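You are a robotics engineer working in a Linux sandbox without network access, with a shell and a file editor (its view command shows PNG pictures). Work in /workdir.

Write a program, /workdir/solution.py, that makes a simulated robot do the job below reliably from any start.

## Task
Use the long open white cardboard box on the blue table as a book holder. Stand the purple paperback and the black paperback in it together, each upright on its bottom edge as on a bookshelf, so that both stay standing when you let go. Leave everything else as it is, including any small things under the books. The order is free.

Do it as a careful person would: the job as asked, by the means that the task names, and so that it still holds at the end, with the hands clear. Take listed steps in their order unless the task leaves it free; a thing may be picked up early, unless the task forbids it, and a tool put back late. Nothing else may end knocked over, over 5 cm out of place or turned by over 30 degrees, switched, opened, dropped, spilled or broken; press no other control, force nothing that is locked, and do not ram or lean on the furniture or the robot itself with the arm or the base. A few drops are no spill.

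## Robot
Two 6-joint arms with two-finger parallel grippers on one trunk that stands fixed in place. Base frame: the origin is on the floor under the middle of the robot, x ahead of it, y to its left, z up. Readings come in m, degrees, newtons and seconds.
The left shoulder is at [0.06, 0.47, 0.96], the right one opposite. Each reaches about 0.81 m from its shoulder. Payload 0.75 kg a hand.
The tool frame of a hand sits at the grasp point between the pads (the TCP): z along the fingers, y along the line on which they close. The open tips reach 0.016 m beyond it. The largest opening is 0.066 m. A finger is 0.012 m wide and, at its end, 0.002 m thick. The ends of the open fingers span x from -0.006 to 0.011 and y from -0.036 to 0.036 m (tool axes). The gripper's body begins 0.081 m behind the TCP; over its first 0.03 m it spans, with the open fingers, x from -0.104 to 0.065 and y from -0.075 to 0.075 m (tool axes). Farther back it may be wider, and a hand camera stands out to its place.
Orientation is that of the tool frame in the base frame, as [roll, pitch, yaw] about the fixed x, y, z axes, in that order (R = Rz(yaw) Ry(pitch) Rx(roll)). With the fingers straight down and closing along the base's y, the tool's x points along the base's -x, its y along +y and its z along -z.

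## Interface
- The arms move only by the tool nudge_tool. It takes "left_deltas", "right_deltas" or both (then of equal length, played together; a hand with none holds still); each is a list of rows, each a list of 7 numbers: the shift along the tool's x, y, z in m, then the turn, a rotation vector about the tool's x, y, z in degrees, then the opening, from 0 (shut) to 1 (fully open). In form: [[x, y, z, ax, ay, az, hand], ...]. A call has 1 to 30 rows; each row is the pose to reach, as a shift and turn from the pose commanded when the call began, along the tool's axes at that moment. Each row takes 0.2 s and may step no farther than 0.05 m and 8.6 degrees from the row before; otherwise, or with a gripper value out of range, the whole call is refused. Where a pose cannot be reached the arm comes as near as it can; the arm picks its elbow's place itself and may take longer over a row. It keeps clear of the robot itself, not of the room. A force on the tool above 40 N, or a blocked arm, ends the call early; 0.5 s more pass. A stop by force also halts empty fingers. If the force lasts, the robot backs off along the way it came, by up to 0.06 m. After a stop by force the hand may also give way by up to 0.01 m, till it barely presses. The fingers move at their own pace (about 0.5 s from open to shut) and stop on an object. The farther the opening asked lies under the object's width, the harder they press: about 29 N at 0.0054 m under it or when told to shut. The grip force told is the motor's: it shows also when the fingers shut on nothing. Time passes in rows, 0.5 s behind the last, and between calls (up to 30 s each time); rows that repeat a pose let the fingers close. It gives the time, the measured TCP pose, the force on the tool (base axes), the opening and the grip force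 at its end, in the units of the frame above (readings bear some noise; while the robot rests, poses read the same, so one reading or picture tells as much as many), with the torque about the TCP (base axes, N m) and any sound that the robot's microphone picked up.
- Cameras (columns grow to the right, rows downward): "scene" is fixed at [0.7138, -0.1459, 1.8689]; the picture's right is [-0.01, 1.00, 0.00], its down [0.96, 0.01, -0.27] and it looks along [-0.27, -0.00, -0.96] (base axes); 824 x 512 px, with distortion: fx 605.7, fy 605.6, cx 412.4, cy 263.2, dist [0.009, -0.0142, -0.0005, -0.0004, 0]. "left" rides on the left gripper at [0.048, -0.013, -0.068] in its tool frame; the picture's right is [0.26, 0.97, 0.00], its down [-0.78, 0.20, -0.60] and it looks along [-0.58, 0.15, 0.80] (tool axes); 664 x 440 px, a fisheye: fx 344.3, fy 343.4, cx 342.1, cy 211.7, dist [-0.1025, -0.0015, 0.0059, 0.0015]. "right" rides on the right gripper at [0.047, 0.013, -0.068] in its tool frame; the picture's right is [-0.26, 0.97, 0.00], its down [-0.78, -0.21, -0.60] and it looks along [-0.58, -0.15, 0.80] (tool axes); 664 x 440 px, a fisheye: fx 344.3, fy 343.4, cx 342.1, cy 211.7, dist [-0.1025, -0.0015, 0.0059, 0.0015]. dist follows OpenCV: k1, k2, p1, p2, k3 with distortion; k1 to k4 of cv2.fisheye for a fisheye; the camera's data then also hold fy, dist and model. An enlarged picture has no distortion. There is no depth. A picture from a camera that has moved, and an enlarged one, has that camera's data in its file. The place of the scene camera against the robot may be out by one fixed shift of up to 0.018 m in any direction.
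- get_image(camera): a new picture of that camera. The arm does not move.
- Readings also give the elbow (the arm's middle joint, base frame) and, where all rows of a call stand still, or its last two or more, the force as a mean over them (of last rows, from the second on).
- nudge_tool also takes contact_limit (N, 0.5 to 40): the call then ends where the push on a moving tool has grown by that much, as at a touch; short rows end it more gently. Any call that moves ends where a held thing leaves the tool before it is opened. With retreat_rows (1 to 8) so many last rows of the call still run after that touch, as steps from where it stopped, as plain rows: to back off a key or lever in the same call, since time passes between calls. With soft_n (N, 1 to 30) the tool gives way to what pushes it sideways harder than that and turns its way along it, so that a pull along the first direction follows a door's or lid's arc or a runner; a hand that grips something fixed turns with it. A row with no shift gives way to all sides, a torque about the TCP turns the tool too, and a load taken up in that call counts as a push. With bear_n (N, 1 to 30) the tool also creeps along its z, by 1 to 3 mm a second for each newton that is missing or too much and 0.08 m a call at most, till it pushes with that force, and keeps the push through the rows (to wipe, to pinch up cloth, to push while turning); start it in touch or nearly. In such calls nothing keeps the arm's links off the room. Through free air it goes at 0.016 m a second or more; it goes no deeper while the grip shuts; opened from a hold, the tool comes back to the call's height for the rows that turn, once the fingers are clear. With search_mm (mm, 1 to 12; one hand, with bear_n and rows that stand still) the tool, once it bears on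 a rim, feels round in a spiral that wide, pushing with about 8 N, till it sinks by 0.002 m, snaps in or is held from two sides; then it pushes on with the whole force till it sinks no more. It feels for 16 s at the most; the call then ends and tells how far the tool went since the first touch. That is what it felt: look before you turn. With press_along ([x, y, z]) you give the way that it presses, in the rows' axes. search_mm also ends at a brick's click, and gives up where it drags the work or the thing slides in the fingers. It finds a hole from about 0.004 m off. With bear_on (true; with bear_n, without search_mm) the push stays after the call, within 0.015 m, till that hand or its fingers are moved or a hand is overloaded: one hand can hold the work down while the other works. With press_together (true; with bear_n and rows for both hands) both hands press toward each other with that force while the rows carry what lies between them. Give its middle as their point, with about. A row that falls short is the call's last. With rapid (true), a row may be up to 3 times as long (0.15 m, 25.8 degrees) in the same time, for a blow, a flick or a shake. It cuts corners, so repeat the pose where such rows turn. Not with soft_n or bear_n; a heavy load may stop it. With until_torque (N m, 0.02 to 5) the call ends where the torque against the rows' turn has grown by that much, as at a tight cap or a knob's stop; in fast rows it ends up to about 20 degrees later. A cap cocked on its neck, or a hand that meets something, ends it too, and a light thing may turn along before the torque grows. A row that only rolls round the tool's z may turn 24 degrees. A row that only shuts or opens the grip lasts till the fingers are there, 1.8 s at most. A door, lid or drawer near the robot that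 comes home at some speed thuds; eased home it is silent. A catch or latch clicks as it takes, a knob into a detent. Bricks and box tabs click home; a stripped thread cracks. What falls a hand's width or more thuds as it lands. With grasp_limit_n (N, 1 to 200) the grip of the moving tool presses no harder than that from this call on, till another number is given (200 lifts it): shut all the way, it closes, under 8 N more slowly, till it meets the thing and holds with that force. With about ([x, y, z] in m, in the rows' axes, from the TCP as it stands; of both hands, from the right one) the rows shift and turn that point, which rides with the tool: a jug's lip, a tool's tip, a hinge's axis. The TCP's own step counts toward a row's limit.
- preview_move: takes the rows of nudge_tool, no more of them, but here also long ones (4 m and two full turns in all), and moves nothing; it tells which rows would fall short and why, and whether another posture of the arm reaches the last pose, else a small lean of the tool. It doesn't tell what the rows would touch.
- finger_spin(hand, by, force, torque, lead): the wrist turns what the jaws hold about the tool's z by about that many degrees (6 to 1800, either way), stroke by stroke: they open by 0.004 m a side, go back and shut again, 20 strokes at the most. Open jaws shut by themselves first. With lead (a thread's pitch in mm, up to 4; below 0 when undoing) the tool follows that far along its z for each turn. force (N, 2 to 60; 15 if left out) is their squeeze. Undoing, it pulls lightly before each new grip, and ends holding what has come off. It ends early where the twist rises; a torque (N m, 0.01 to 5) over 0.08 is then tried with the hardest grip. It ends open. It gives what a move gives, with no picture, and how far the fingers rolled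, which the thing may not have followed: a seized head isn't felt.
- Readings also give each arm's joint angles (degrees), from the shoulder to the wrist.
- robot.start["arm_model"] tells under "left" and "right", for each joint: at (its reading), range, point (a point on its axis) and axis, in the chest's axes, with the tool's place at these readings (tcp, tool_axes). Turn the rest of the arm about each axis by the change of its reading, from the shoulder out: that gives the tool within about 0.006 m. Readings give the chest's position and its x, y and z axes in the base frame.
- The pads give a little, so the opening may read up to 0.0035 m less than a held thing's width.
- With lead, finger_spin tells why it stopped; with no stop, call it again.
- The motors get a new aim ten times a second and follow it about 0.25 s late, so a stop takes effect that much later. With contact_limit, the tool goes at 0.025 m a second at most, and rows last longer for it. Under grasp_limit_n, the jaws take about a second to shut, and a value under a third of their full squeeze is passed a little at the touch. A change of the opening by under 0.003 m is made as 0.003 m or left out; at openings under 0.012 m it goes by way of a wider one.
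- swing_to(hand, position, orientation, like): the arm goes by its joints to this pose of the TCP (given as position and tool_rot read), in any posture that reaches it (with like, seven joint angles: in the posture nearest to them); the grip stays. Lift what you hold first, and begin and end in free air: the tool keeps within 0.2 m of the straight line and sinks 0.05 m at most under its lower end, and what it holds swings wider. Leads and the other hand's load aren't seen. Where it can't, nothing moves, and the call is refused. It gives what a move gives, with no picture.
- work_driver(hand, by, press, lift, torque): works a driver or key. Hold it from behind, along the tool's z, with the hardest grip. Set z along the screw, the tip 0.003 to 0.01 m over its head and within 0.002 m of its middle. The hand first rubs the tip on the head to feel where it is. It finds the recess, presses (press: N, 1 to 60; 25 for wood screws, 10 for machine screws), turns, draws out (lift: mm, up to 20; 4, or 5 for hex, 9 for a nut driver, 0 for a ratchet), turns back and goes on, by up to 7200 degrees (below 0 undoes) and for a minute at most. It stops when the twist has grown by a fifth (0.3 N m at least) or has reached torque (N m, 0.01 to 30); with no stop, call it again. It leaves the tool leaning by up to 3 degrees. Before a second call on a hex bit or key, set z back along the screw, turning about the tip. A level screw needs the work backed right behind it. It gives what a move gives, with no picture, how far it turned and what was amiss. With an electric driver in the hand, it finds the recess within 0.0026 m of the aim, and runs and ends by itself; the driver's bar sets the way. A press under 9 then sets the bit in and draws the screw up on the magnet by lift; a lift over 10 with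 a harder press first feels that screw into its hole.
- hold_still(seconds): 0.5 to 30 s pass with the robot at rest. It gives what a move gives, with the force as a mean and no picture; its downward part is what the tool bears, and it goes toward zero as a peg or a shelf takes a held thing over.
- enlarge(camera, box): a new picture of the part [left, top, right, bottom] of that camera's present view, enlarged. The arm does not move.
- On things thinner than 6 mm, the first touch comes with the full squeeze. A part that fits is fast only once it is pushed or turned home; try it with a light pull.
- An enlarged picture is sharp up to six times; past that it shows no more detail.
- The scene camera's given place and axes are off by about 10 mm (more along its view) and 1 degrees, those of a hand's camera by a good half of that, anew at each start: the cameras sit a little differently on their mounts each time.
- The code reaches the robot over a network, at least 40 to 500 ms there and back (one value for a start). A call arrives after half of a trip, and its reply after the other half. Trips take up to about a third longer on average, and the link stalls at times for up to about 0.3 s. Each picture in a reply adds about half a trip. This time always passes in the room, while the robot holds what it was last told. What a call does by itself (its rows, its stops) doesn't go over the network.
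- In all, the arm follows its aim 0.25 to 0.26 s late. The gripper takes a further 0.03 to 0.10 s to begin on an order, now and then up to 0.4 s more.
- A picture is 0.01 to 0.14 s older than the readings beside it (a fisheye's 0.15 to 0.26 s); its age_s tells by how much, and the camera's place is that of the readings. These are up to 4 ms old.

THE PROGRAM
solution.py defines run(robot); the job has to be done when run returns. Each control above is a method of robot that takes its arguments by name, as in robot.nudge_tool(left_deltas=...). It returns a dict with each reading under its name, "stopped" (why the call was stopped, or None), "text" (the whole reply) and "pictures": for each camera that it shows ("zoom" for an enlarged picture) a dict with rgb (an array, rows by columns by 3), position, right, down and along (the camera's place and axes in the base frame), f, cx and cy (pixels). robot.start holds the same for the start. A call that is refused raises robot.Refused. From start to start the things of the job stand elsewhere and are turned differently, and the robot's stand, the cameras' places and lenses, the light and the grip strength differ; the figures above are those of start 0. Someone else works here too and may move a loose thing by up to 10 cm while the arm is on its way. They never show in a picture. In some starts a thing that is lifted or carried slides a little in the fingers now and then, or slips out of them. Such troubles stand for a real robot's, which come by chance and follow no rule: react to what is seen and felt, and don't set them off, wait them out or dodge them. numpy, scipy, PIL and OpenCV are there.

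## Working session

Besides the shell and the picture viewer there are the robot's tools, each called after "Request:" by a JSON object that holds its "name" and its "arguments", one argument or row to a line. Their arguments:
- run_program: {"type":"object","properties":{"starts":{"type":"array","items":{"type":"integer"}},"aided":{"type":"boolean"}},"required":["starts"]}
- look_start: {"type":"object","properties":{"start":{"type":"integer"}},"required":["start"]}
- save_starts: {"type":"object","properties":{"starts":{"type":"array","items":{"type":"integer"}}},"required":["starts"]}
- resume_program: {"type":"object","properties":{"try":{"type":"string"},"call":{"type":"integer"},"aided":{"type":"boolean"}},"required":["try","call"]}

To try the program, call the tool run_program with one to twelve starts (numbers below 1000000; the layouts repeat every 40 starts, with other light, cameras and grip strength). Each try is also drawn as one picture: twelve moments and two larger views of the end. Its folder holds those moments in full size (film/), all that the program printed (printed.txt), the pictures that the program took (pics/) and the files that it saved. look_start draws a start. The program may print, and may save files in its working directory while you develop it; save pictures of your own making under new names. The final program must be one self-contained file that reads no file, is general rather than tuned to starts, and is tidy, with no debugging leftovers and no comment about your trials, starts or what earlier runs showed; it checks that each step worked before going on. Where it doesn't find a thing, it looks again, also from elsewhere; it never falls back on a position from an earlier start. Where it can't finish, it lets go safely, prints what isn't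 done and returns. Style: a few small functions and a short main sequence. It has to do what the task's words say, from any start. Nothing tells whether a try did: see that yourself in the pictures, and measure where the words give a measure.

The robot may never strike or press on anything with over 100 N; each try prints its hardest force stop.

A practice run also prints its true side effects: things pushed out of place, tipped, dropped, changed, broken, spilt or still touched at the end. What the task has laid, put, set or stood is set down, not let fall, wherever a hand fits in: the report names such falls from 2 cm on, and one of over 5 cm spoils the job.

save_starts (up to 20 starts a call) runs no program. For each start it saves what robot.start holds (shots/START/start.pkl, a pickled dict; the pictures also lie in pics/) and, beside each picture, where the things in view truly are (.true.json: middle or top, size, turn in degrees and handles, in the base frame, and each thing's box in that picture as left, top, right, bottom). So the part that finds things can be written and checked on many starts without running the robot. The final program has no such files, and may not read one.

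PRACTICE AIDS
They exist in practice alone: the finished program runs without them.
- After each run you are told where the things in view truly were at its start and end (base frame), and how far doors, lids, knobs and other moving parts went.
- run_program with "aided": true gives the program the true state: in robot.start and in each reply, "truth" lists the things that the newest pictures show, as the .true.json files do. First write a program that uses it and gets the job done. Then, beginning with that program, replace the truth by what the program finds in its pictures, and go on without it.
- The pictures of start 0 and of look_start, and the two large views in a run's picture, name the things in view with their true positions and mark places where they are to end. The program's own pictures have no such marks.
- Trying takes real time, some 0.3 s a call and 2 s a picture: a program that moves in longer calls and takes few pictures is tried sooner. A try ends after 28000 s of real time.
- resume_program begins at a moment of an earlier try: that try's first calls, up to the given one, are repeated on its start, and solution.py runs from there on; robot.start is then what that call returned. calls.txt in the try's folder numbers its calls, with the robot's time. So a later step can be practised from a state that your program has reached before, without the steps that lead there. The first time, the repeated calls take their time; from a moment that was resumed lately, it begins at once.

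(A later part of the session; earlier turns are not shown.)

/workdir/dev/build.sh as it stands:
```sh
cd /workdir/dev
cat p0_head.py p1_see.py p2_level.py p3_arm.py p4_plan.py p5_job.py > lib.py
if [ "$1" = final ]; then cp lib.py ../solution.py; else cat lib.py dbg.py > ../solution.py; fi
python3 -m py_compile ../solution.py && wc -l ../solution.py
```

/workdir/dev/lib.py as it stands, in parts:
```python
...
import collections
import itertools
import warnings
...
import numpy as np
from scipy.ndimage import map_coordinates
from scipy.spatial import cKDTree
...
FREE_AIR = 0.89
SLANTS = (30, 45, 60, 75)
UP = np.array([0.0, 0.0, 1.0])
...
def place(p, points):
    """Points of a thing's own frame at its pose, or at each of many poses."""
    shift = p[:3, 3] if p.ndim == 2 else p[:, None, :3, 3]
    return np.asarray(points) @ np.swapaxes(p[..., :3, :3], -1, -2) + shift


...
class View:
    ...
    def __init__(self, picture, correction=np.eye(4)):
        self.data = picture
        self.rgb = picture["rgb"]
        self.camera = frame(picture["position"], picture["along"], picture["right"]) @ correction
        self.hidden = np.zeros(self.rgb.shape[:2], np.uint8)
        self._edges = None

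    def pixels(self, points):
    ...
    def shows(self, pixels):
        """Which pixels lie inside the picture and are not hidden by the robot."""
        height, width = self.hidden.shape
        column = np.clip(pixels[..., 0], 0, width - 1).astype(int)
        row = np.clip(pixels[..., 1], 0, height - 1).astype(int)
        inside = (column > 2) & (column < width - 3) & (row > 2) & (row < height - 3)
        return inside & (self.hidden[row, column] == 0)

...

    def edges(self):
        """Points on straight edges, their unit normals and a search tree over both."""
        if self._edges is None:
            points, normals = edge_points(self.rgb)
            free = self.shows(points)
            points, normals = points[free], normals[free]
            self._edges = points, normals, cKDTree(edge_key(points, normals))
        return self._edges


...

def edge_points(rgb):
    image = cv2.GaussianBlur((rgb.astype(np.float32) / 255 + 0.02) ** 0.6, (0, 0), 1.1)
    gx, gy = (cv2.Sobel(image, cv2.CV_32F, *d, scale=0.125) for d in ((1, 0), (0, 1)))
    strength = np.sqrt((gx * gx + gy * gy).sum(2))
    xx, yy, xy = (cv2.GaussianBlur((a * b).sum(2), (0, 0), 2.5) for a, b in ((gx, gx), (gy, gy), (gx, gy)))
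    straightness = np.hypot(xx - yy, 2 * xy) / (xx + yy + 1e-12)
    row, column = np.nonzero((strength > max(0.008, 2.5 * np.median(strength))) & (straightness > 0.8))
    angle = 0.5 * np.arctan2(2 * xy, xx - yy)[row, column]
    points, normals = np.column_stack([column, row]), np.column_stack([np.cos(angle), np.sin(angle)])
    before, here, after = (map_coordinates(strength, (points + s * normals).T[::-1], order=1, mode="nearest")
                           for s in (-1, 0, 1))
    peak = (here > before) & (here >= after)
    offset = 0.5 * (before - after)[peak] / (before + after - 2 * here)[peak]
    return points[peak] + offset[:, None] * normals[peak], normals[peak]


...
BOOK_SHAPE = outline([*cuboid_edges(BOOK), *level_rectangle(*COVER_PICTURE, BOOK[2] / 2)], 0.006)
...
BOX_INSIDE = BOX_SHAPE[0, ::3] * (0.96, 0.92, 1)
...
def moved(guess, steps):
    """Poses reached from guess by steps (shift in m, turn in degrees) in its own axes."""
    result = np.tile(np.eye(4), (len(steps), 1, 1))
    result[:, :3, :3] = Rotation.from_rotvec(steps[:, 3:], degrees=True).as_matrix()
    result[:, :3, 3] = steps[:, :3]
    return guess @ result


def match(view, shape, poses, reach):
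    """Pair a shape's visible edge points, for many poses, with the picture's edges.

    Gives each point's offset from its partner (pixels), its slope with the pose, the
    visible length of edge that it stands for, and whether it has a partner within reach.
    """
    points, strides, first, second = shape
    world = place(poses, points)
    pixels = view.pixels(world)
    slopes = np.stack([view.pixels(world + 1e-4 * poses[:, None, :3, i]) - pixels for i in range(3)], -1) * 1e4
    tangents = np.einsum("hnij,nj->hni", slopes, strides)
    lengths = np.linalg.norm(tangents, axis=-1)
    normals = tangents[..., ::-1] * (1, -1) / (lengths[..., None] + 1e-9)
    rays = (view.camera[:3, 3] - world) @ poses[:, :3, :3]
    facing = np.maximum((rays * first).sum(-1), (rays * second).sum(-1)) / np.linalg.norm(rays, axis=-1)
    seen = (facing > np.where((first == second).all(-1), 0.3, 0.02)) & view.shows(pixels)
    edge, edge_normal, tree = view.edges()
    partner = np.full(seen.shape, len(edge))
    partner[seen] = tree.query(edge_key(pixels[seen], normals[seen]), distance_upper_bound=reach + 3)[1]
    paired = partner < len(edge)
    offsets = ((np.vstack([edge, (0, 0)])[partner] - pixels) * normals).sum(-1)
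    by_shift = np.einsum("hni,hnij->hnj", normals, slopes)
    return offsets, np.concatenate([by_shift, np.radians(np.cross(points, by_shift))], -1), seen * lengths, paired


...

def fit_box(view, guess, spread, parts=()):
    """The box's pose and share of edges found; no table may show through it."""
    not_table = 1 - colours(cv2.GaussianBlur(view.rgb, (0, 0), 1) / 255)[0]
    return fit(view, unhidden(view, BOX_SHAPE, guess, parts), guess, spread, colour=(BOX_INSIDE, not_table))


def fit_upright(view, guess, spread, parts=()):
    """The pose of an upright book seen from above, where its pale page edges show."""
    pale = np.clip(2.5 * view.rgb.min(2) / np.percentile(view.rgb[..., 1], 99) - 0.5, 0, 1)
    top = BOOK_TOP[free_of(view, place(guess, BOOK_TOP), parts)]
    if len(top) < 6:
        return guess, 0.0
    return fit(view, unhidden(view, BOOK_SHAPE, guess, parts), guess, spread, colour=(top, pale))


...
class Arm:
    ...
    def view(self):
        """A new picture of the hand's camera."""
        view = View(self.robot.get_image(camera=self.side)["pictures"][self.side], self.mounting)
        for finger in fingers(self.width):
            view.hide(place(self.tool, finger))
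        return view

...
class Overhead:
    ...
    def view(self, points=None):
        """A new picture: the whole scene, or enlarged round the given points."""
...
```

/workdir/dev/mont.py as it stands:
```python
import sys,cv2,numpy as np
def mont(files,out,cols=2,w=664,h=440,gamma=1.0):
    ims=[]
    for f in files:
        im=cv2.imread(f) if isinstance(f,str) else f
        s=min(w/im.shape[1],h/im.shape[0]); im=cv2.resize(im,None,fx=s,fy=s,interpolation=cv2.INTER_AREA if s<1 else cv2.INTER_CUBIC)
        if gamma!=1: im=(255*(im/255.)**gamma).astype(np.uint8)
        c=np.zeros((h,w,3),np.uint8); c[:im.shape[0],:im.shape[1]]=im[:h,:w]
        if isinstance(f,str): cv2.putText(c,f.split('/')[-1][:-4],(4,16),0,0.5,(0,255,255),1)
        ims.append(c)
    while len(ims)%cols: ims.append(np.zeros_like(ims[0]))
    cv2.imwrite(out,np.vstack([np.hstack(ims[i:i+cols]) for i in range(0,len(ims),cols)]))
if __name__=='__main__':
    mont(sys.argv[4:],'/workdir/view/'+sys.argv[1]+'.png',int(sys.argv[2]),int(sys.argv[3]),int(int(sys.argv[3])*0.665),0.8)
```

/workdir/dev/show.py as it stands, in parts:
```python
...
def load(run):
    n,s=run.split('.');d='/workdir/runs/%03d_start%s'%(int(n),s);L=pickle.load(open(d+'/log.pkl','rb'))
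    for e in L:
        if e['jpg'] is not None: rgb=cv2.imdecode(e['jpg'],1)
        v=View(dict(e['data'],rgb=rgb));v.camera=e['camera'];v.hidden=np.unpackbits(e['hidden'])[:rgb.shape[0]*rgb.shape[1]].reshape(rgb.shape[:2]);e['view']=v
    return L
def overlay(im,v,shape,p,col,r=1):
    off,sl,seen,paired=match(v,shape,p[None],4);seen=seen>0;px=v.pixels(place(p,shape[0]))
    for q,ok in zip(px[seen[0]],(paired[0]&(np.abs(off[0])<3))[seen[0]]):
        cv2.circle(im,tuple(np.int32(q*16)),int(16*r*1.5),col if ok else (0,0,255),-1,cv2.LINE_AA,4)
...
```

```bash
cd /workdir/runs; cat > /workdir/dev/tr.sh <<'EOF'
# usage: tr.sh RUN START FROM TO
d=$(printf "/workdir/runs/%03d_start%s" $1 $2)
awk -v a=$3 -v b=$4 '{ if (match($0,/^ *#[0-9]+/)) { n=substr($0,RSTART,RLENGTH); gsub(/[ #]/,"",n); n+=0 } if (n>=a && n<=b) print }' $d/trace.txt | sed 's/<run//g; s/shift<go</go</; s/  */ /g; s/\[ /[/g; s/ \]/]/g; s/lean(y,z)/lean/; s/ book share//' | cut -c1-${5:-190}
EOF
grep -E '^(purple|black|viewp)' 012_start17/trace.txt; grep -E '^#' 012_start17/trace.txt | sed 's/  */ /g; s/\[ /[/g' | cut -c1-170 | awk 'NR%2==1' | head -30
```

```text
purple right 60 right 60 (0, 0.025, 1) 0.27
viewpoint -50 85.56455819552278 0.005645581955227783
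black left 60 right 75 (-0.035, -0.025, 1) 1.74
viewpoint -50 85.77318063641691 0.30773180636416897
#3 left pap[0.551 -0.239 0.802] y-93 t90 f0.787 tis[0.598 -0.079 0.756] y-94 t0 f0.720 pap[0.55 0.257 0.799] y88 t90 f0.788
#7 scene pap[0.551 -0.239 0.802] y-93 t90 f0.787 tis[0.598 -0.079 0.756] y-94 t0 f0.720 pap[0.55 0.257 0.799] y88 t90 f0.788
#17 right pap[0.551 -0.239 0.802] y-93 t90 f0.787 tis[0.598 -0.079 0.756] y-94 t0 f0.720 pap[0.55 0.257 0.799] y88 t90 f0.788
#21 right pap[0.551 -0.239 0.802] y-93 t90 f0.787 tis[0.598 -0.079 0.756] y-94 t0 f0.720 pap[0.55 0.257 0.799] y88 t90 f0.788
#28 right pap[0.552 -0.242 0.967] y-29 t87 f0.950 tis[0.598 -0.079 0.756] y-94 t0 f0.720 pap[0.55 0.257 0.799] y88 t90 f0.788
#38 left pap[0.581 -0.176 0.974] y-2 t9 f0.878 tis[0.598 -0.079 0.756] y-94 t0 f0.720 pap[0.55 0.257 0.799] y88 t90 f0.788
#40 scene pap[0.581 -0.176 0.974] y-2 t9 f0.878 tis[0.598 -0.079 0.756] y-94 t0 f0.720 pap[0.55 0.257 0.799] y88 t90 f0.788
#44 scene pap[0.565 -0.179 0.998] y-5 t8 f0.903 tis[0.598 -0.079 0.756] y-94 t0 f0.720 pap[0.55 0.257 0.799] y88 t90 f0.788
#50 scene pap[0.567 -0.172 1.014] y-5 t8 f0.920 tis[0.598 -0.079 0.756] y-94 t0 f0.720 pap[0.55 0.257 0.799] y88 t90 f0.788
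#53 scene pap[0.565 -0.173 1.004] y-5 t6 f0.910 tis[0.598 -0.079 0.756] y-94 t0 f0.720 pap[0.55 0.257 0.799] y88 t90 f0.788
#56 scene pap[0.575 -0.084 0.91 ] y-5 t6 f0.817 tis[0.598 -0.079 0.756] y-94 t0 f0.720 pap[0.55 0.257 0.799] y88 t90 f0.788
#60 scene pap[0.576 -0.084 0.836] y-4 t5 f0.743 tis[0.598 -0.079 0.756] y-94 t0 f0.720 pap[0.55 0.257 0.799] y88 t90 f0.788
#63 scene pap[0.578 -0.082 0.814] y-5 t5 f0.723 tis[0.598 -0.079 0.756] y-94 t0 f0.720 pap[0.55 0.257 0.799] y88 t90 f0.788
#69 scene pap[0.586 -0.087 0.812] y-7 t0 f0.723 tis[0.598 -0.079 0.756] y-94 t0 f0.720 pap[0.55 0.257 0.799] y88 t90 f0.788
#85 left pap[0.586 -0.087 0.812] y-7 t0 f0.723 tis[0.598 -0.079 0.756] y-94 t0 f0.720 pap[0.55 0.257 0.799] y88 t90 f0.788
#90 left pap[0.586 -0.087 0.812] y-7 t0 f0.723 tis[0.598 -0.079 0.756] y-94 t0 f0.720 pap[0.55 0.257 0.799] y88 t90 f0.788
#94 left pap[0.586 -0.087 0.812] y-7 t0 f0.723 tis[0.598 -0.079 0.756] y-94 t0 f0.720 pap[0.552 0.255 0.947] y-40 t84 f0.923
#112 right pap[0.586 -0.087 0.812] y-7 t0 f0.723 tis[0.598 -0.079 0.756] y-94 t0 f0.720 pap[0.576 -0.003 1.004] y-10 t87 f0.989
#117 right pap[0.586 -0.087 0.812] y-7 t0 f0.723 tis[0.598 -0.079 0.756] y-94 t0 f0.720 pap[0.576 -0.003 1.005] y-9 t87 f0.990
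#135 scene pap[0.586 -0.087 0.812] y-7 t0 f0.723 tis[0.598 -0.079 0.756] y-94 t0 f0.720 pap[0.627 -0.221 0.965] y-4 t2 f0.874
#137 left pap[0.586 -0.087 0.812] y-7 t0 f0.723 tis[0.598 -0.079 0.756] y-94 t0 f0.720 pap[0.627 -0.221 0.965] y-4 t2 f0.875
#141 left pap[0.586 -0.087 0.812] y-7 t0 f0.723 tis[0.598 -0.079 0.756] y-94 t0 f0.720 pap[0.614 -0.227 0.97 ] y-6 t2 f0.880
#144 left pap[0.586 -0.087 0.812] y-7 t0 f0.723 tis[0.598 -0.079 0.756] y-94 t0 f0.720 pap[0.616 -0.234 0.971] y-7 t2 f0.881
#150 left pap[0.586 -0.087 0.812] y-7 t0 f0.723 tis[0.598 -0.079 0.756] y-94 t0 f0.720 pap[0.627 -0.144 0.882] y-5 t4 f0.790
#156 left pap[0.586 -0.087 0.812] y-7 t0 f0.723 tis[0.598 -0.079 0.756] y-94 t0 f0.720 pap[0.629 -0.14 0.879] y-5 t6 f0.785
#160 left pap[0.567 -0.196 0.801] y-19 t37 f0.723 tis[0.623 -0.178 0.756] y-109 t0 f0.720 pap[0.634 -0.196 0.827] y-5 t43 f0.723
#163 left pap[0.567 -0.196 0.801] y-19 t37 f0.723 tis[0.623 -0.178 0.756] y-109 t0 f0.720 pap[0.634 -0.195 0.827] y-5 t43 f0.723
#169 left pap[0.571 -0.197 0.796] y-19 t43 f0.723 tis[0.622 -0.177 0.756] y-109 t0 f0.720 pap[0.634 -0.174 0.772] y-19 t90 f0.723
#177 scene pap[0.571 -0.197 0.796] y-19 t43 f0.723 tis[0.622 -0.177 0.756] y-109 t0 f0.720 pap[0.634 -0.174 0.772] y-19 t90 f0.723
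```

View /workdir/runs/012_start17/film.png

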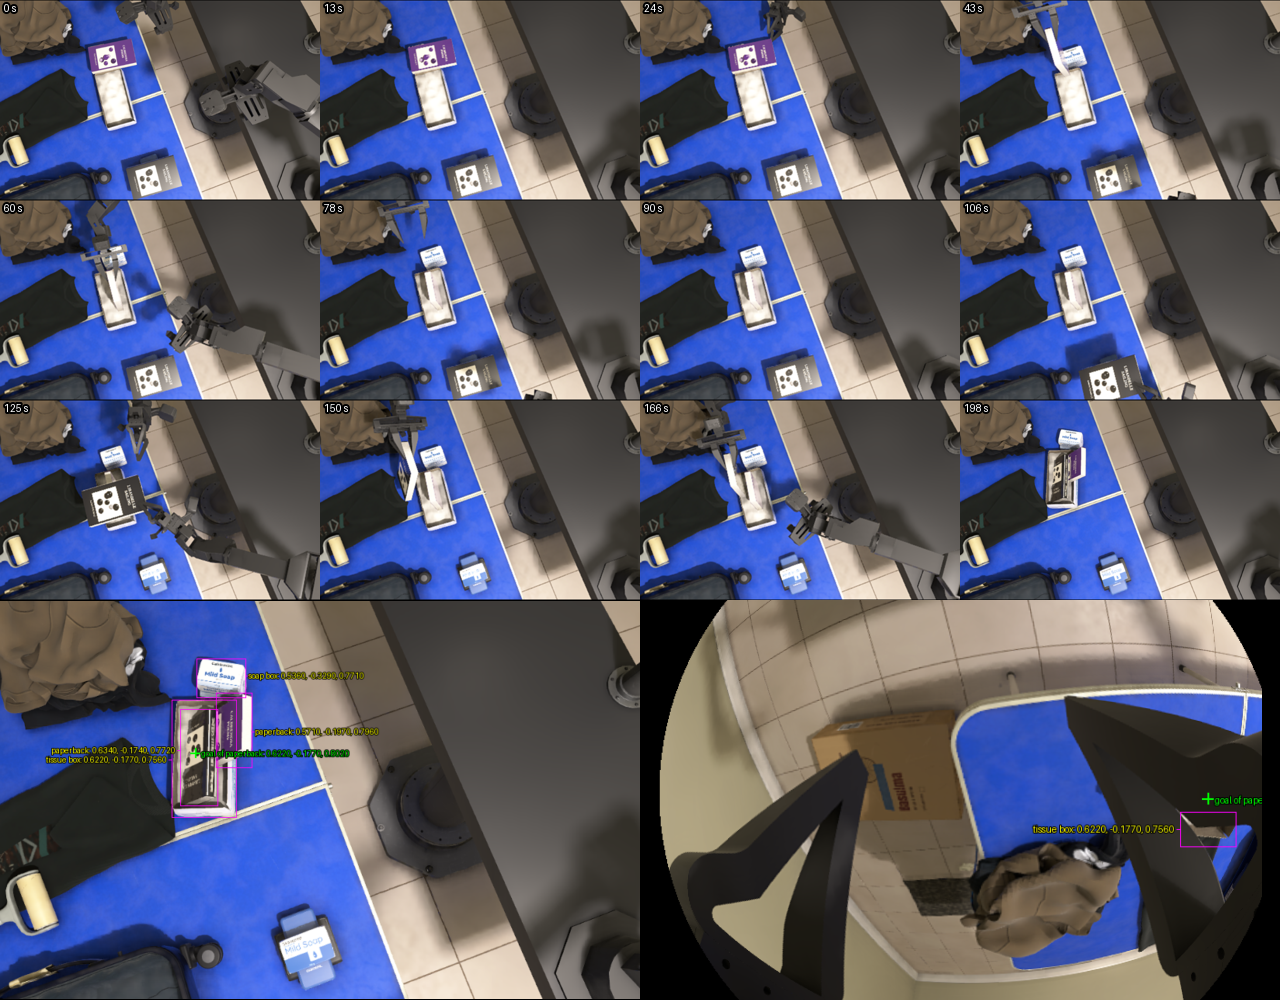

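```bash
cd /workdir/dev; python3 t_acc.py 12 17 | cut -c1-130 | awk 'NR<8 || NR>22'; python3 show.py 3 560 12.17:37,38,39,135,136,137
```

```text
/workdir/runs/012_start17
  box share 0.78 n255 yawerr -0.2
  side box share 0.72
    #39 see         sh 0.67 n217 true [-98.  10. 254.] err [7. 2. 8.] tilt est 4.5 true 9 foot 155
    #40 fit_upright sh 0.34 n234 true [-98.  10. 254.] err [12.  9.  8.] tilt est 4.5 true 9 foot 155
    #43 see         sh 0.74 n216 true [-102.   26.  278.] err [9. 6. 0.] tilt est 0.6 true 8 foot 181
    #44 fit_upright sh 0.31 n235 true [-102.   26.  278.] err [7. 8. 0.] tilt est 0.6 true 8 foot 180
    #138 fit_upright sh 0.34 n231 true [-140.  -39.  246.] err [21.  8. 35.] tilt est 0.5 true 2 foot 152
    #141 see         sh 0.59 n216 true [-147.  -26.  250.] err [19.  7. 36.] tilt est 0.2 true 2 foot 157
    #142 fit_upright sh 0.44 n234 true [-147.  -26.  250.] err [28.  9. 36.] tilt est 0.2 true 2 foot 157
    #144 see         sh 0.59 n216 true [-153.  -29.  251.] err [27.  7. 36.] tilt est 0.0 true 2 foot 158
    #145 fit_upright sh 0.45 n231 true [-153.  -29.  252.] err [29.  8. 35.] tilt est 0.0 true 2 foot 158
    #150 see         sh 0.33 n220 true [-63. -33. 162.] err [29.  9. 36.] tilt est 0.4 true 4 foot 67
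    #151 fit_upright sh 0.45 n231 true [-63. -33. 162.] err [24. 12. 36.] tilt est 0.4 true 4 foot 67
    #156 see         sh 0.29 n220 true [-59. -35. 159.] err [26. 11. 36.] tilt est 1.6 true 6 foot 62
    #157 fit_upright sh 0.45 n232 true [-59. -35. 159.] err [25. 12. 36.] tilt est 1.5 true 6 foot 62
    #160 see         sh 0.00 n 40 true [-114.  -44.  107.] err [69. 10. 14.] tilt est 0.7 true 43 foot 0
    #161 fit_upright sh 0.23 n230 true [-114.  -44.  107.] err [76. 13. 14.] tilt est 0.7 true 43 foot 0
    #163 see         sh 0.00 n 56 true [-113.  -44.  107.] err [75. 13. 14.] tilt est 1.0 true 43 foot 0
    #164 fit_upright sh 0.21 n232 true [-113.  -44.  107.] err [76. 13. 14.] tilt est 1.0 true 43 foot 0
    #169 see         sh 0.02 n 67 true [-92. -43.  52.] err [57. 19. 37.] tilt est 0.3 true 90 foot 0
    #170 fit_upright sh 0.01 n256 true [-92. -43.  52.] err [65. 18. 37.] tilt est 0.3 true 90 foot 0
```

View /workdir/view/a.png

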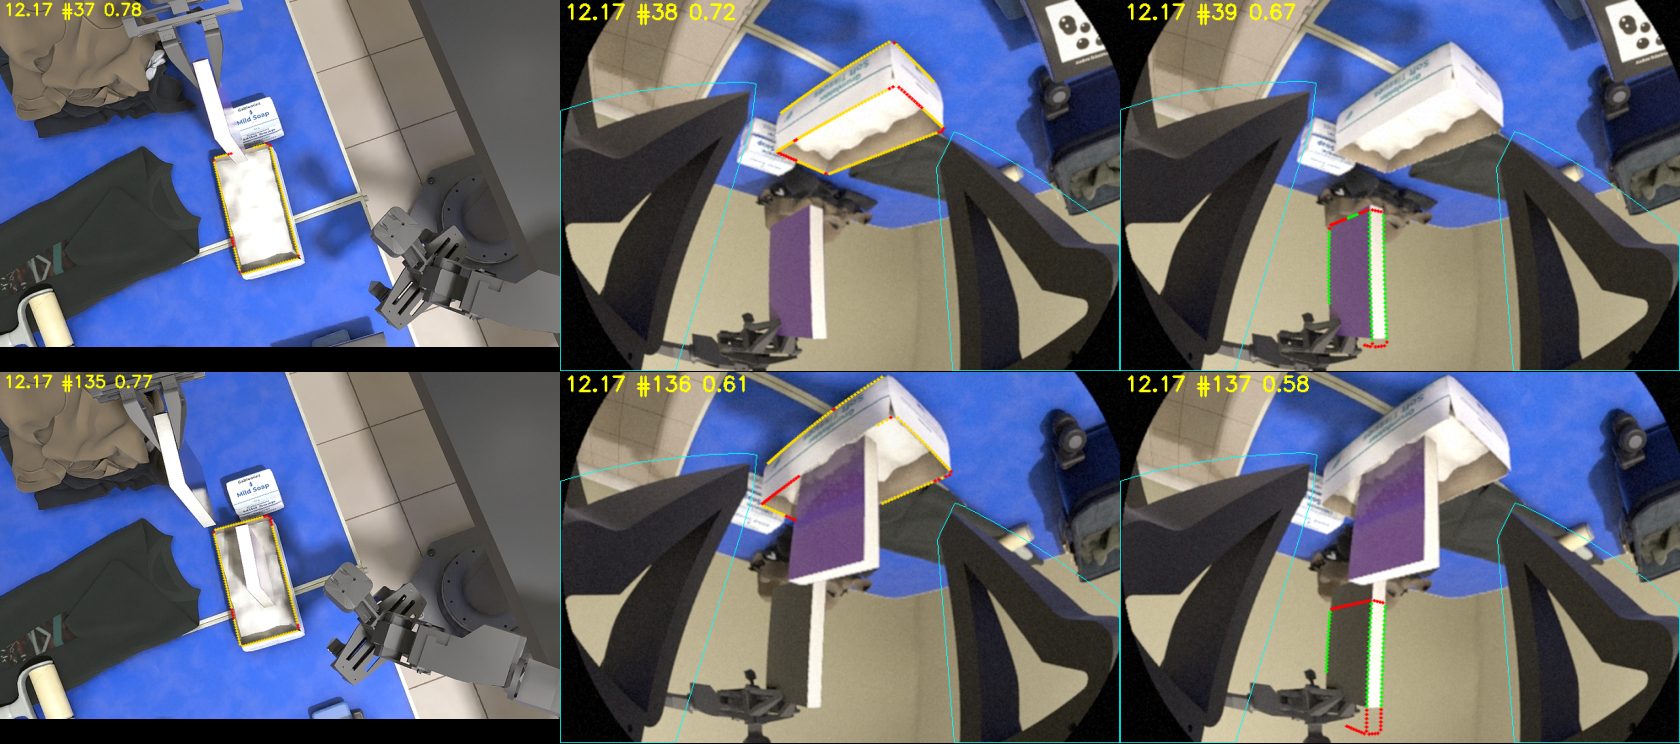

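```bash
cd /workdir/dev; echo 12; sh tr.sh 12 12 44 53 200 | sed 's/tis\[.*//'; echo 13;  sh tr.sh 12 13 68 83 200 | sed 's/tis\[.*//'; echo 16; sh tr.sh 12 16 34 51 200 | sed 's/pap\[0.551 -0.288.*f0.720//'
```

```text
12
#44 left pap[0.574 -0.008 1.026] y-81 t89 f1.009 
 fit see_close 0.49 n256 at [0.565 0.003 1.03] h-0.4 lean [-4.2 1.3] step [-9. 3. -2.] [-1.1 2. 1.6]
 #45 t56 l go<grasp<hand_over p[0.467 0.088 1.046] q[34 12 111 -51 -34 -45] F[-12 8 2] w0.0660 
 #46 t56 l go<grasp<hand_over p[0.467 0.084 1.05] q[35 12 110 -51 -34 -45] F[-11 10 0] w0.0660 
#47 left pap[0.574 -0.008 1.027] y-81 t89 f1.010 
 fit see_close 0.52 n256 at [0.562 0.006 1.031] h-0.4 lean [-3.3 1.3] step [-3. 4. 1.] [0. -0.9 -0.]
 #48 t59 l go<grasp<hand_over p[0.492 0.042 1.044] q[37 20 100 -48 -31 -48] F[-12 11 0] w0.0660 
#49 left pap[0.574 -0.008 1.027] y-82 t89 f1.011 
 fit see_close 0.44 n256 at [0.566 0.013 1.032] h-0.7 lean [-2.8 1.3] step [4. 7. 1.] [0. -0.5 -0.3]
 #50 t60 l go<grasp<hand_over p[0.495 0.046 1.042] q[37 21 99 -51 -31 -46] F[-13 7 2] w0.0660 
 #51 t63 l set_fingers<grasp<hand_over p[0.496 0.045 1.041] q[36 21 99 -51 -32 -46] F[-9 5 2] w0.0214 
#52 left pap[0.575 -0.009 1.031] y-79 t89 f1.013 
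 fit see_close 0.77 n256 at [0.557 0.016 1.032] h0.4 lean [-4.5 6.] step [-9. 5. -0.] [-0.1 -0.7 1.2]
 #53 t65 r set_fingers<let_go<hand_over p[0.494 -0.037 1.018] q[38 26 102 -32 -44 -66] F[-1 -1 0] w0.0253 stopped in row 4 (left hand): the held thing left the tool; the commanded pose is now the meas
Traceback (most recent call last):
 File "solution.py", line 908, in run
 try: _run(_Spy(robot))
 ~~~~^^^^^^^^^^^^^
 File "solution.py", line 864, in run
 hand_over(arm, plan.stand, arms, standing, books[name][0, 3])
 ~~~~~~~~~^^^^^^^^^^^^^^^^^^^^^^^^^^^^^^^^^^^^^^^^^^^^^^^^^^^^
 File "solution.py", line 781, in hand_over
 let_go(giver)
 ~~~~~~^^^^^^^
 File "solution.py", line 770, in let_go
 arm.set_fingers(0.8, 8)
 ~~~~~~~~~~~~~~~^^^^^^^^
 File "solution.py", line 534, in set_fingers
 self.call("nudge_tool", **{self.side + "_deltas": [[0, 0, 0, 0, 0, 0, o] for o in [*openings, opening]]})
 ~~~~~~~~~^^^^^^^^^^^^^^^^^^^^^^^^^^^^^^^^^^^^^^^^^^^^^^^^^^^^^^^^^^^^^^^^^^^^^^^^^^^^^^^^^^^^^^^^^^^^^^^^
 File "solution.py", line 498, in call
 raise Trouble(f"the {self.side} arm stopped: {reply['stopped']}")
_path>.Trouble: the right arm stopped: stopped in row 4 (left hand): the held thing left the tool; the commanded pose is now the measured one
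13
 #68 t91 r travel<grasp p[0.444 -0.368 1.013] q[-7 -4 119 60 59 54] F[3 -3 6] w0.0659 
 #69 t93 r travel<grasp p[0.491 -0.339 0.975] q[0 4 125 90 42 92] F[3 -2 6] w0.0659 
 #70 t94 r travel<grasp p[0.495 -0.348 0.89] q[6 11 131 121 25 130] F[4 -1 5] w0.0659 
#71 right pap[0.551 -0.188 0.799] y88 t90 f0.788 
 fit see_close 0.47 n256 at [0.538 -0.184 0.814] h-7.8 lean [-2. 4.5] step [1. 6. 38.] [4.5 2. -0.4]
 #72 t96 r travel<grasp p[0.454 -0.295 0.899] q[8 14 138 128 49 118] F[5 0 6] w0.0659 
 #73 t98 r travel<grasp p[0.413 -0.276 0.934] q[9 17 146 136 75 106] F[6 0 6] w0.0659 
 #74 t99 r go<grasp p[0.408 -0.274 0.834] q[10 42 141 137 90 92] F[-5 1 10] w0.0659 
 #75 t100 r go<grasp p[0.41 -0.275 0.835] q[10 42 141 138 90 92] F[-6 -1 8] w0.0659 
#76 right pap[0.551 -0.188 0.799] y88 t90 f0.788 
 fit see_close 0.36 n256 at [0.542 -0.186 0.806] h-7.1 lean [-1.2 3.7] step [4. -2. -8.] [-0.9 -0.8 0.7]
 #77 t102 r go<grasp p[0.435 -0.257 0.818] q[12 46 134 140 88 92] F[-7 -2 9] w0.0659 
 #78 t103 r go<grasp p[0.434 -0.254 0.813] q[13 47 133 140 87 93] F[-8 -3 7] w0.0659 
#79 right pap[0.551 -0.188 0.799] y88 t90 f0.788 
 fit see_close 0.40 n256 at [0.533 -0.188 0.802] h-7.3 lean [-0.5 4.8] step [-9. -3. -4.] [1.1 -0.7 -0.1]
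 #80 t105 r go<grasp p[0.458 -0.213 0.807] q[19 49 125 146 84 96] F[-9 -4 9] w0.0659 
#81 right pap[0.551 -0.188 0.799] y88 t90 f0.788 
 fit see_close 0.38 n256 at [0.546 -0.187 0.801] h-7.0 lean [-0.1 4.8] step [13. 2. -1.] [0. -0.4 0.4]
 #82 t107 r go<grasp p[0.47 -0.211 0.807] q[19 50 123 146 83 97] F[-10 -2 10] w0.0659 
 #83 t110 r set_fingers<grasp p[0.471 -0.21 0.806] q[19 50 122 146 83 97] F[-5 -2 4] w0.0000 
Traceback (most recent call last):
 File "solution.py", line 908, in run
 try: _run(_Spy(robot))
 ~~~~^^^^^^^^^^^^^
 File "solution.py", line 860, in run
 grasp(arm, books[name], plan.take.slant, obstacles(arm, arms, standing), (0.015, 0.015, 0.012, 3, 3, 3), plan.take.joints)
 ~~~~~^^^^^^^^^^^^^^^^^^^^^^^^^^^^^^^^^^^^^^^^^^^^^^^^^^^^^^^^^^^^^^^^^^^^^^^^^^^^^^^^^^^^^^^^^^^^^^^^^^^^^^^^^^^^^^^^^^^^^
 File "solution.py", line 760, in grasp
 check_grip(arm)
 ~~~~~~~~~~^^^^^
 File "solution.py", line 765, in check_grip
 raise Trouble(f"the {arm.side} hand does not hold the book")
_path>.Trouble: the right hand does not hold the book
16
 #34 t40 r travel<grasp<hand_over p[0.461 -0.434 1.078] q[10 -7 98 -11 66 -41] F[-14 -3 -7] w0.0660 
 #35 t41 r travel<grasp<hand_over p[0.492 -0.155 1.113] q[41 4 90 -22 37 -62] F[-12 -12 -6] w0.0660 
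#36 right  pap[0.552 -0.019 0.997] y-76 t89 f0.981
 fit see_close 0.73 n256 at [0.554 -0.025 0.999] h-5.6 lean [-4.9 6.3] step [-3. -25. -11.] [6.6 4.6 -5.9]
 #37 t43 r travel<grasp<hand_over p[0.436 -0.078 1.095] q[46 2 104 4 8 -85] F[14 12 2] w0.0660 
 #38 t44 r travel<grasp<hand_over p[0.414 -0.096 1.109] q[51 -2 118 31 -22 -110] F[12 13 0] w0.0660 
 #39 t46 r go<grasp<hand_over p[0.411 -0.105 1.044] q[51 6 127 19 -42 -96] F[2 2 8] w0.0660 
 #40 t47 r go<grasp<hand_over p[0.41 -0.102 1.026] q[51 8 127 18 -42 -95] F[2 2 7] w0.0660 
#41 right  pap[0.552 -0.019 0.998] y-78 t89 f0.983
 fit see_close 0.43 n256 at [0.566 -0.027 0.994] h-5.4 lean [-5.1 6.2] step [12. -1. -4.] [-0.1 0.2 0.2]
 #42 t48 r go<grasp<hand_over p[0.441 -0.086 1.004] q[49 15 121 14 -41 -92] F[-11 -11 2] w0.0660 
 #43 t49 r go<grasp<hand_over p[0.447 -0.086 1.007] q[48 15 120 13 -41 -91] F[-11 -11 2] w0.0660 
#44 right  pap[0.552 -0.019 0.999] y-78 t89 f0.984
 fit see_close 0.35 n256 at [0.552 -0.026 0.997] h-6.2 lean [-5.5 6.1] step [-14. 0. 2.] [-0.1 0.3 -0.8]
 #45 t51 r go<grasp<hand_over p[0.478 -0.052 1.006] q[48 22 109 17 -37 -95] F[-11 -13 2] w0.0660 
 #46 t52 r go<grasp<hand_over p[0.475 -0.048 1.007] q[49 22 108 18 -37 -96] F[-10 -14 1] w0.0660 
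#47 right  pap[0.552 -0.018 1.] y-79 t89 f0.985
 fit see_close 0.48 n256 at [0.545 -0.021 0.991] h-6.4 lean [-5.2 6.3] step [-7. 4. -7.] [0.2 -0.3 -0.2]
 #48 t53 r go<grasp<hand_over p[0.469 -0.042 1.005] q[50 22 108 20 -38 -96] F[-3 -6 4] w0.0660 
 #49 t54 r go<grasp<hand_over p[0.469 -0.042 1.005] q[50 22 108 20 -39 -97] F[2 2 6] w0.0660 
 #50 t55 r go<grasp<hand_over p[0.468 -0.043 1.001] q[50 22 109 20 -39 -97] F[4 3 4] w0.0660 
 #51 t57 r set_fingers<grasp<hand_over p[0.467 -0.043 0.999] q[50 22 109 20 -39 -97] F[4 4 5] w0.0000 
Traceback (most recent call last):
 File "solution.py", line 908, in run
 try: _run(_Spy(robot))
 ~~~~^^^^^^^^^^^^^
 File "solution.py", line 864, in run
 hand_over(arm, plan.stand, arms, standing, books[name][0, 3])
 ~~~~~~~~~^^^^^^^^^^^^^^^^^^^^^^^^^^^^^^^^^^^^^^^^^^^^^^^^^^^^
 File "solution.py", line 780, in hand_over
 grasp(taker, book, stand.slant, obstacles(taker, arms, standing), (0.015, 0.015, 0.015, 4, 4, 4), stand.joints)
 ~~~~~^^^^^^^^^^^^^^^^^^^^^^^^^^^^^^^^^^^^^^^^^^^^^^^^^^^^^^^^^^^^^^^^^^^^^^^^^^^^^^^^^^^^^^^^^^^^^^^^^^^^^^^^^^
 File "solution.py", line 760, in grasp
 check_grip(arm)
 ~~~~~~~~~~^^^^^
 File "solution.py", line 765, in check_grip
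 raise Trouble(f"the {arm.side} hand does not hold the book")
_path>.Trouble: the right hand does not hold the book
```

```bash
cd /workdir/dev; python3 - <<'EOF'
import cv2,glob
from mont import mont
ims=[]
for s in (12,13,16):
    f=cv2.imread(f'/workdir/runs/012_start{s}/film.png');ims+= [f[600:,:640],f[600:,640:]]
mont([ims[i] for i in (0,2,4,1,3,5)],'/workdir/view/b.png',3,600,375,0.7)
EOF
python3 show.py 3 560 12.12:49,52 12.13:79,81 12.16:44,47
```

```text
(no output)
```

View /workdir/view/b.png

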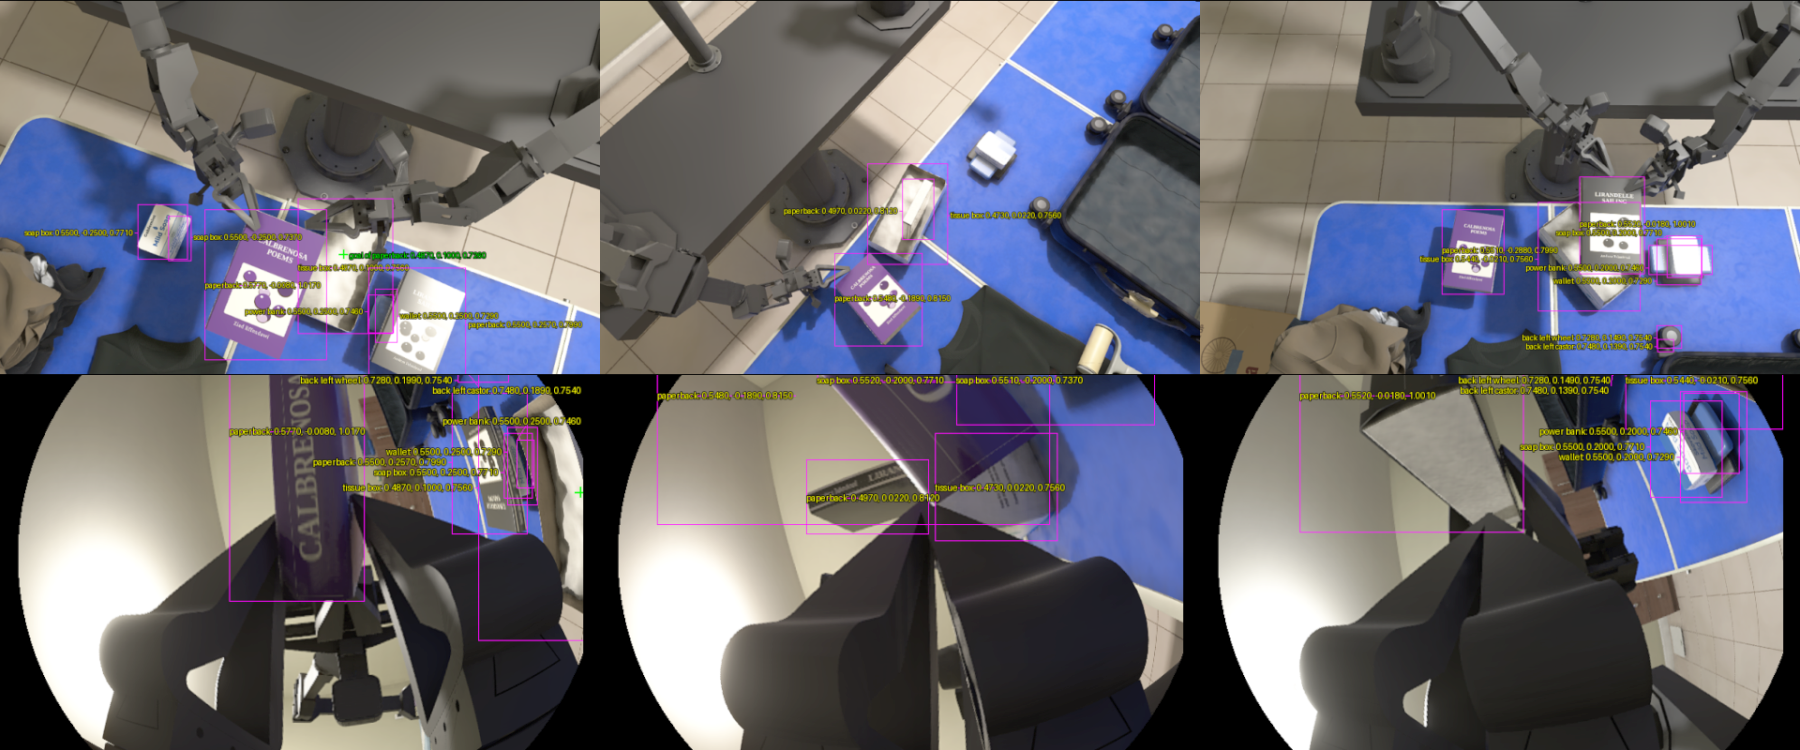

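View /workdir/view/a.png

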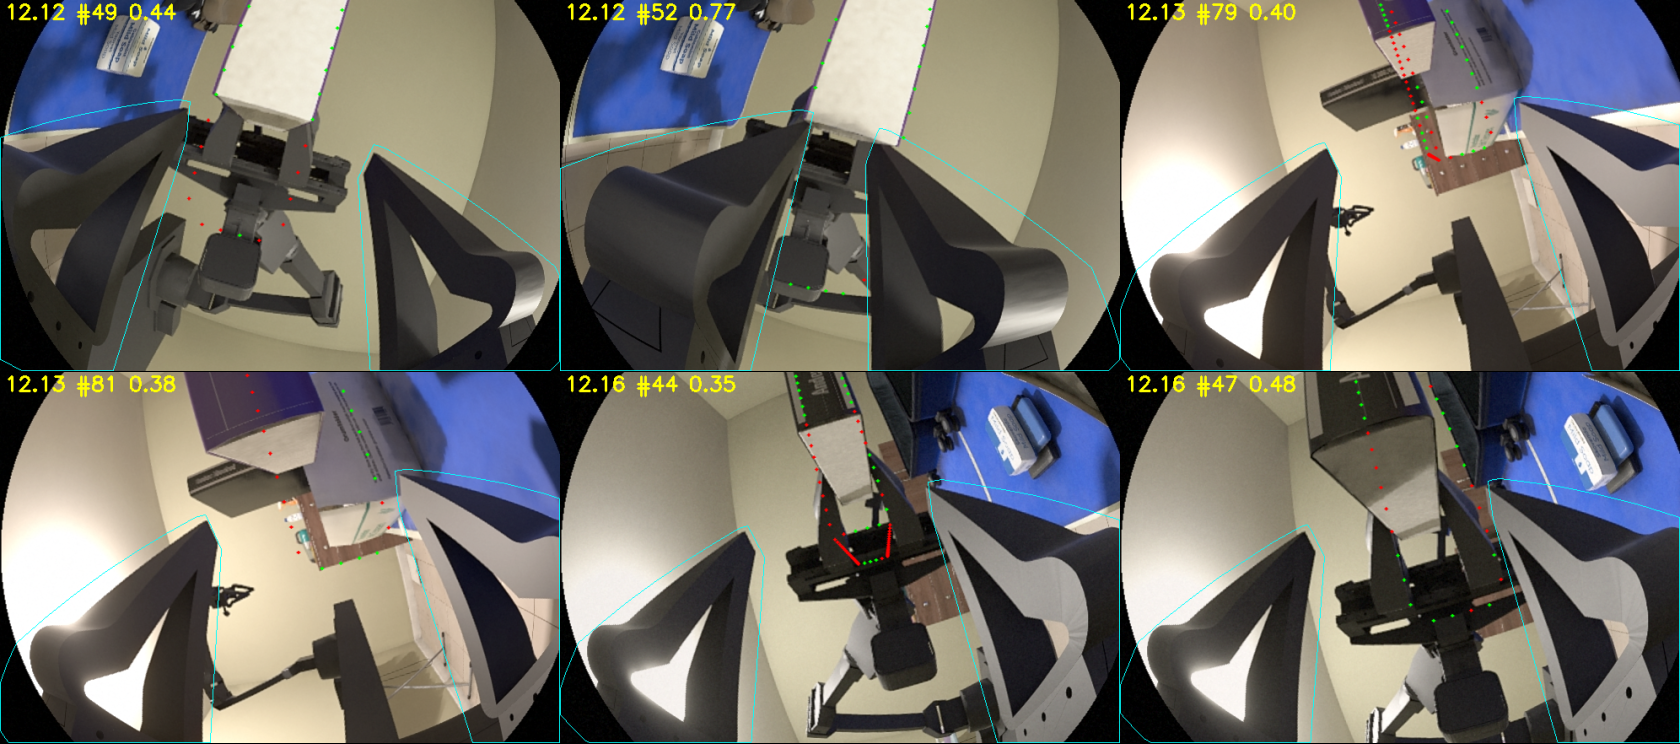

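```bash
cd /workdir/dev; cp p1_see.py p1_old.py; cp lib.py lib_old.py; python3 - <<'EOF'
s=open('p1_see.py').read()
old=s[s.index('    def edges(self):'):s.index('def edge_points(rgb):')]
new='''    @functools.cached_property
    def nearest_edges(self):
        """For each direction and pixel, the nearest point of a straight edge that faces that way."""
        points, angles = edge_points(self.rgb)
        tables = []
        for angle in np.arange(DIRECTIONS) * np.pi / DIRECTIONS:
            chosen = points[self.shows(points) & (np.abs(np.sin(angles - angle)) < 0.21)]
            exact = np.full((*self.hidden.shape, 2), -1e3, np.float32)
            exact[tuple(chosen.round().astype(int).T[::-1])] = chosen
            tables.append(exact[tuple(distance_transform_edt(exact[..., 0] < 0, return_distances=False, return_indices=True))])
        return np.array(tables)


'''
s=s.replace(old,new)
s=s.replace("        self._edges = None\n","")
s=s.replace("def edge_points(rgb):\n","def edge_points(rgb):\n    \"\"\"Points on the straight edges of a picture, and the angles of their normals.\"\"\"\n")
s=s.replace("return points[peak] + offset[:, None] * normals[peak], normals[peak]","return points[peak] + offset[:, None] * normals[peak], angle[peak]")
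old=s[s.index('def match(view'):s.index('def fit_box(')]
new='''def match(view, shape, poses):
    """Pair a shape's edge points, for many poses, with the picture's edges.

    Gives each point's offset from its partner across the edge and its whole distance (pixels),
    the offset's slope with the pose, and the visible length of edge that the point stands for.
    """
    points, strides, first, second = shape
    world = place(poses, points)
    pixels = view.pixels(world)
    slopes = np.stack([view.pixels(world + 1e-4 * poses[:, None, :3, i]) - pixels for i in range(3)], -1) * 1e4
    tangents = np.einsum("hnij,nj->hni", slopes, strides)
    lengths = np.linalg.norm(tangents, axis=-1)
    normals = tangents[..., ::-1] * (1, -1) / (lengths[..., None] + 1e-9)
    rays = (view.camera[:3, 3] - world) @ poses[:, :3, :3]
    facing = np.maximum((rays * first).sum(-1), (rays * second).sum(-1)) / np.linalg.norm(rays, axis=-1)
    seen = (facing > np.where((first == second).all(-1), 0.3, 0.02)) & view.shows(pixels)
    direction = (np.arctan2(normals[..., 1], normals[..., 0]) * DIRECTIONS / np.pi).round().astype(int) % DIRECTIONS
    column, row = np.moveaxis(pixels.round().astype(int) * seen[..., None], -1, 0)
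    gaps = view.nearest_edges[direction, row, column] - pixels
    by_shift = np.einsum("hni,hnij->hnj", normals, slopes)
    slopes = np.concatenate([by_shift, np.radians(np.cross(points, by_shift))], -1)
    return (gaps * normals).sum(-1), np.linalg.norm(gaps, axis=-1), slopes, seen * lengths


def fit(view, shape, guess, spread, tolerance=1.5, starts=300, colour=None):
    """The pose near guess at which a shape's edges lie on the picture's edges.

    spread is the guess's doubt along and about its own axes (m, degrees). Many
    starts are refined and thinned out; gives the best and the share of edges found.
    colour, if given, tells for many poses how well the picture's colours suit them.
    """
    spread = np.asarray(spread, float)
    random = np.random.default_rng(0)
    steps, boldness = random.normal(size=(starts, 6)) * spread, random.uniform(0.15, 1, (starts, 1))
    steps[0] = 0
    shape = shape[:, match(view, shape, moved(guess, steps[:50]))[3].any(0)]
    for reach, keep in ((18, 1), (12, 0.5), (8, 0.6), (6, 1), (4, 0.5), (3, 1), (2, 0.4), (0, 1), (0, 1), (0, 0)):
        poses = moved(guess, steps)
        offsets, distances, slopes, lengths = match(view, shape, poses)
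        within = tolerance * np.maximum(reach * boldness, 1.5)
        weights = lengths * (distances < 1.5 * within + 2) * np.exp(-(offsets / within) ** 2) / (12 * within ** 2)
        weighted = slopes.transpose(0, 2, 1) * weights[:, None]
        normal = weighted @ slopes + np.diag(spread ** -2)
        pull = (weighted @ offsets[..., None])[..., 0] - steps / spread ** 2
        slack = tolerance * max(1, reach / 4)
        hits = lengths * (distances < 2 * slack + 2) * np.exp(-0.5 * (offsets / slack) ** 2)
        share = hits.sum(1) / (lengths.sum(1) + 40) * (colour(poses) if colour else 1)
        best = np.argsort(0.004 * ((steps / spread) ** 2).sum(1) - share)[:max(1, int(keep * len(steps)))]
        steps, boldness = (steps + np.linalg.solve(normal, pull[..., None])[..., 0])[best], boldness[best]
    return moved(guess, steps)[0], share[best[0]]


def sample(view, image, points):
    """An image's values where these points of the base frame lie in the view."""
    return map_coordinates(image, np.moveaxis(view.pixels(points)[..., ::-1], -1, 0), order=0, mode="nearest")


'''
s=s.replace(old,new)
s=s.replace("colour=(BOX_INSIDE, not_table))","\n               colour=lambda poses: sample(view, not_table, place(poses, BOX_INSIDE)).mean(1) ** 2)").replace("spread, \n","spread,\n")
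s=s.replace("colour=(top, pale))","colour=lambda poses: sample(view, pale, place(poses, top)).mean(1) ** 2)")
open('p1_see.py','w').write(s)
s=open('p0_head.py').read()
s=s.replace("import itertools","import functools\nimport itertools").replace("import map_coordinates","import distance_transform_edt, map_coordinates").replace("SLANTS =","DIRECTIONS = 18\nSLANTS =")
open('p0_head.py','w').write(s)
s=open('show.py').read()
s=s.replace("off,sl,seen,paired=match(v,shape,p[None],4);seen=seen>0;","off,dist,sl,seen=match(v,shape,p[None]);paired=dist<7;seen=seen>0;")
open('show.py','w').write(s)
EOF
sh build.sh; cat > t_close.py <<'EOF'
from show import *
import time,os
from multiprocessing import Pool
np.set_printoptions(suppress=True,linewidth=200,precision=1)
def job(run):
    out=[];L=[e for e in load(run) if e['who']=='see_close']
    while L:
        e=L.pop(0)
        t0=time.time();p,sh=fit(e['view'],BOOK_SHAPE,e['guess'],(0.013,0.013,0.013,3,3,3),2.5,2500)
        out.append(dict(run=run,call=e['data']['call'],old=e['pose'],osh=e['share'],new=p,sh=sh,guess=e['guess'],spread=e['spread'],t=time.time()-t0))
    return out
if __name__=='__main__':
    runs=['%d.%s'%(int(d.split('/')[-1][:3]),d.split('start')[1]) for d in sorted(glob.glob('/workdir/runs/010_*')+glob.glob('/workdir/runs/012_*'))]
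    R=sum(Pool(2).map(job,runs,1),[]);pickle.dump(R,open('close.pkl','wb'))
    print(len(R),np.mean([r['t'] for r in R]))
EOF
OMP_NUM_THREADS=1 OPENBLAS_NUM_THREADS=1 python3 t_close.py
```

```text
912 ../solution.py
289 0.7185103406543137
```

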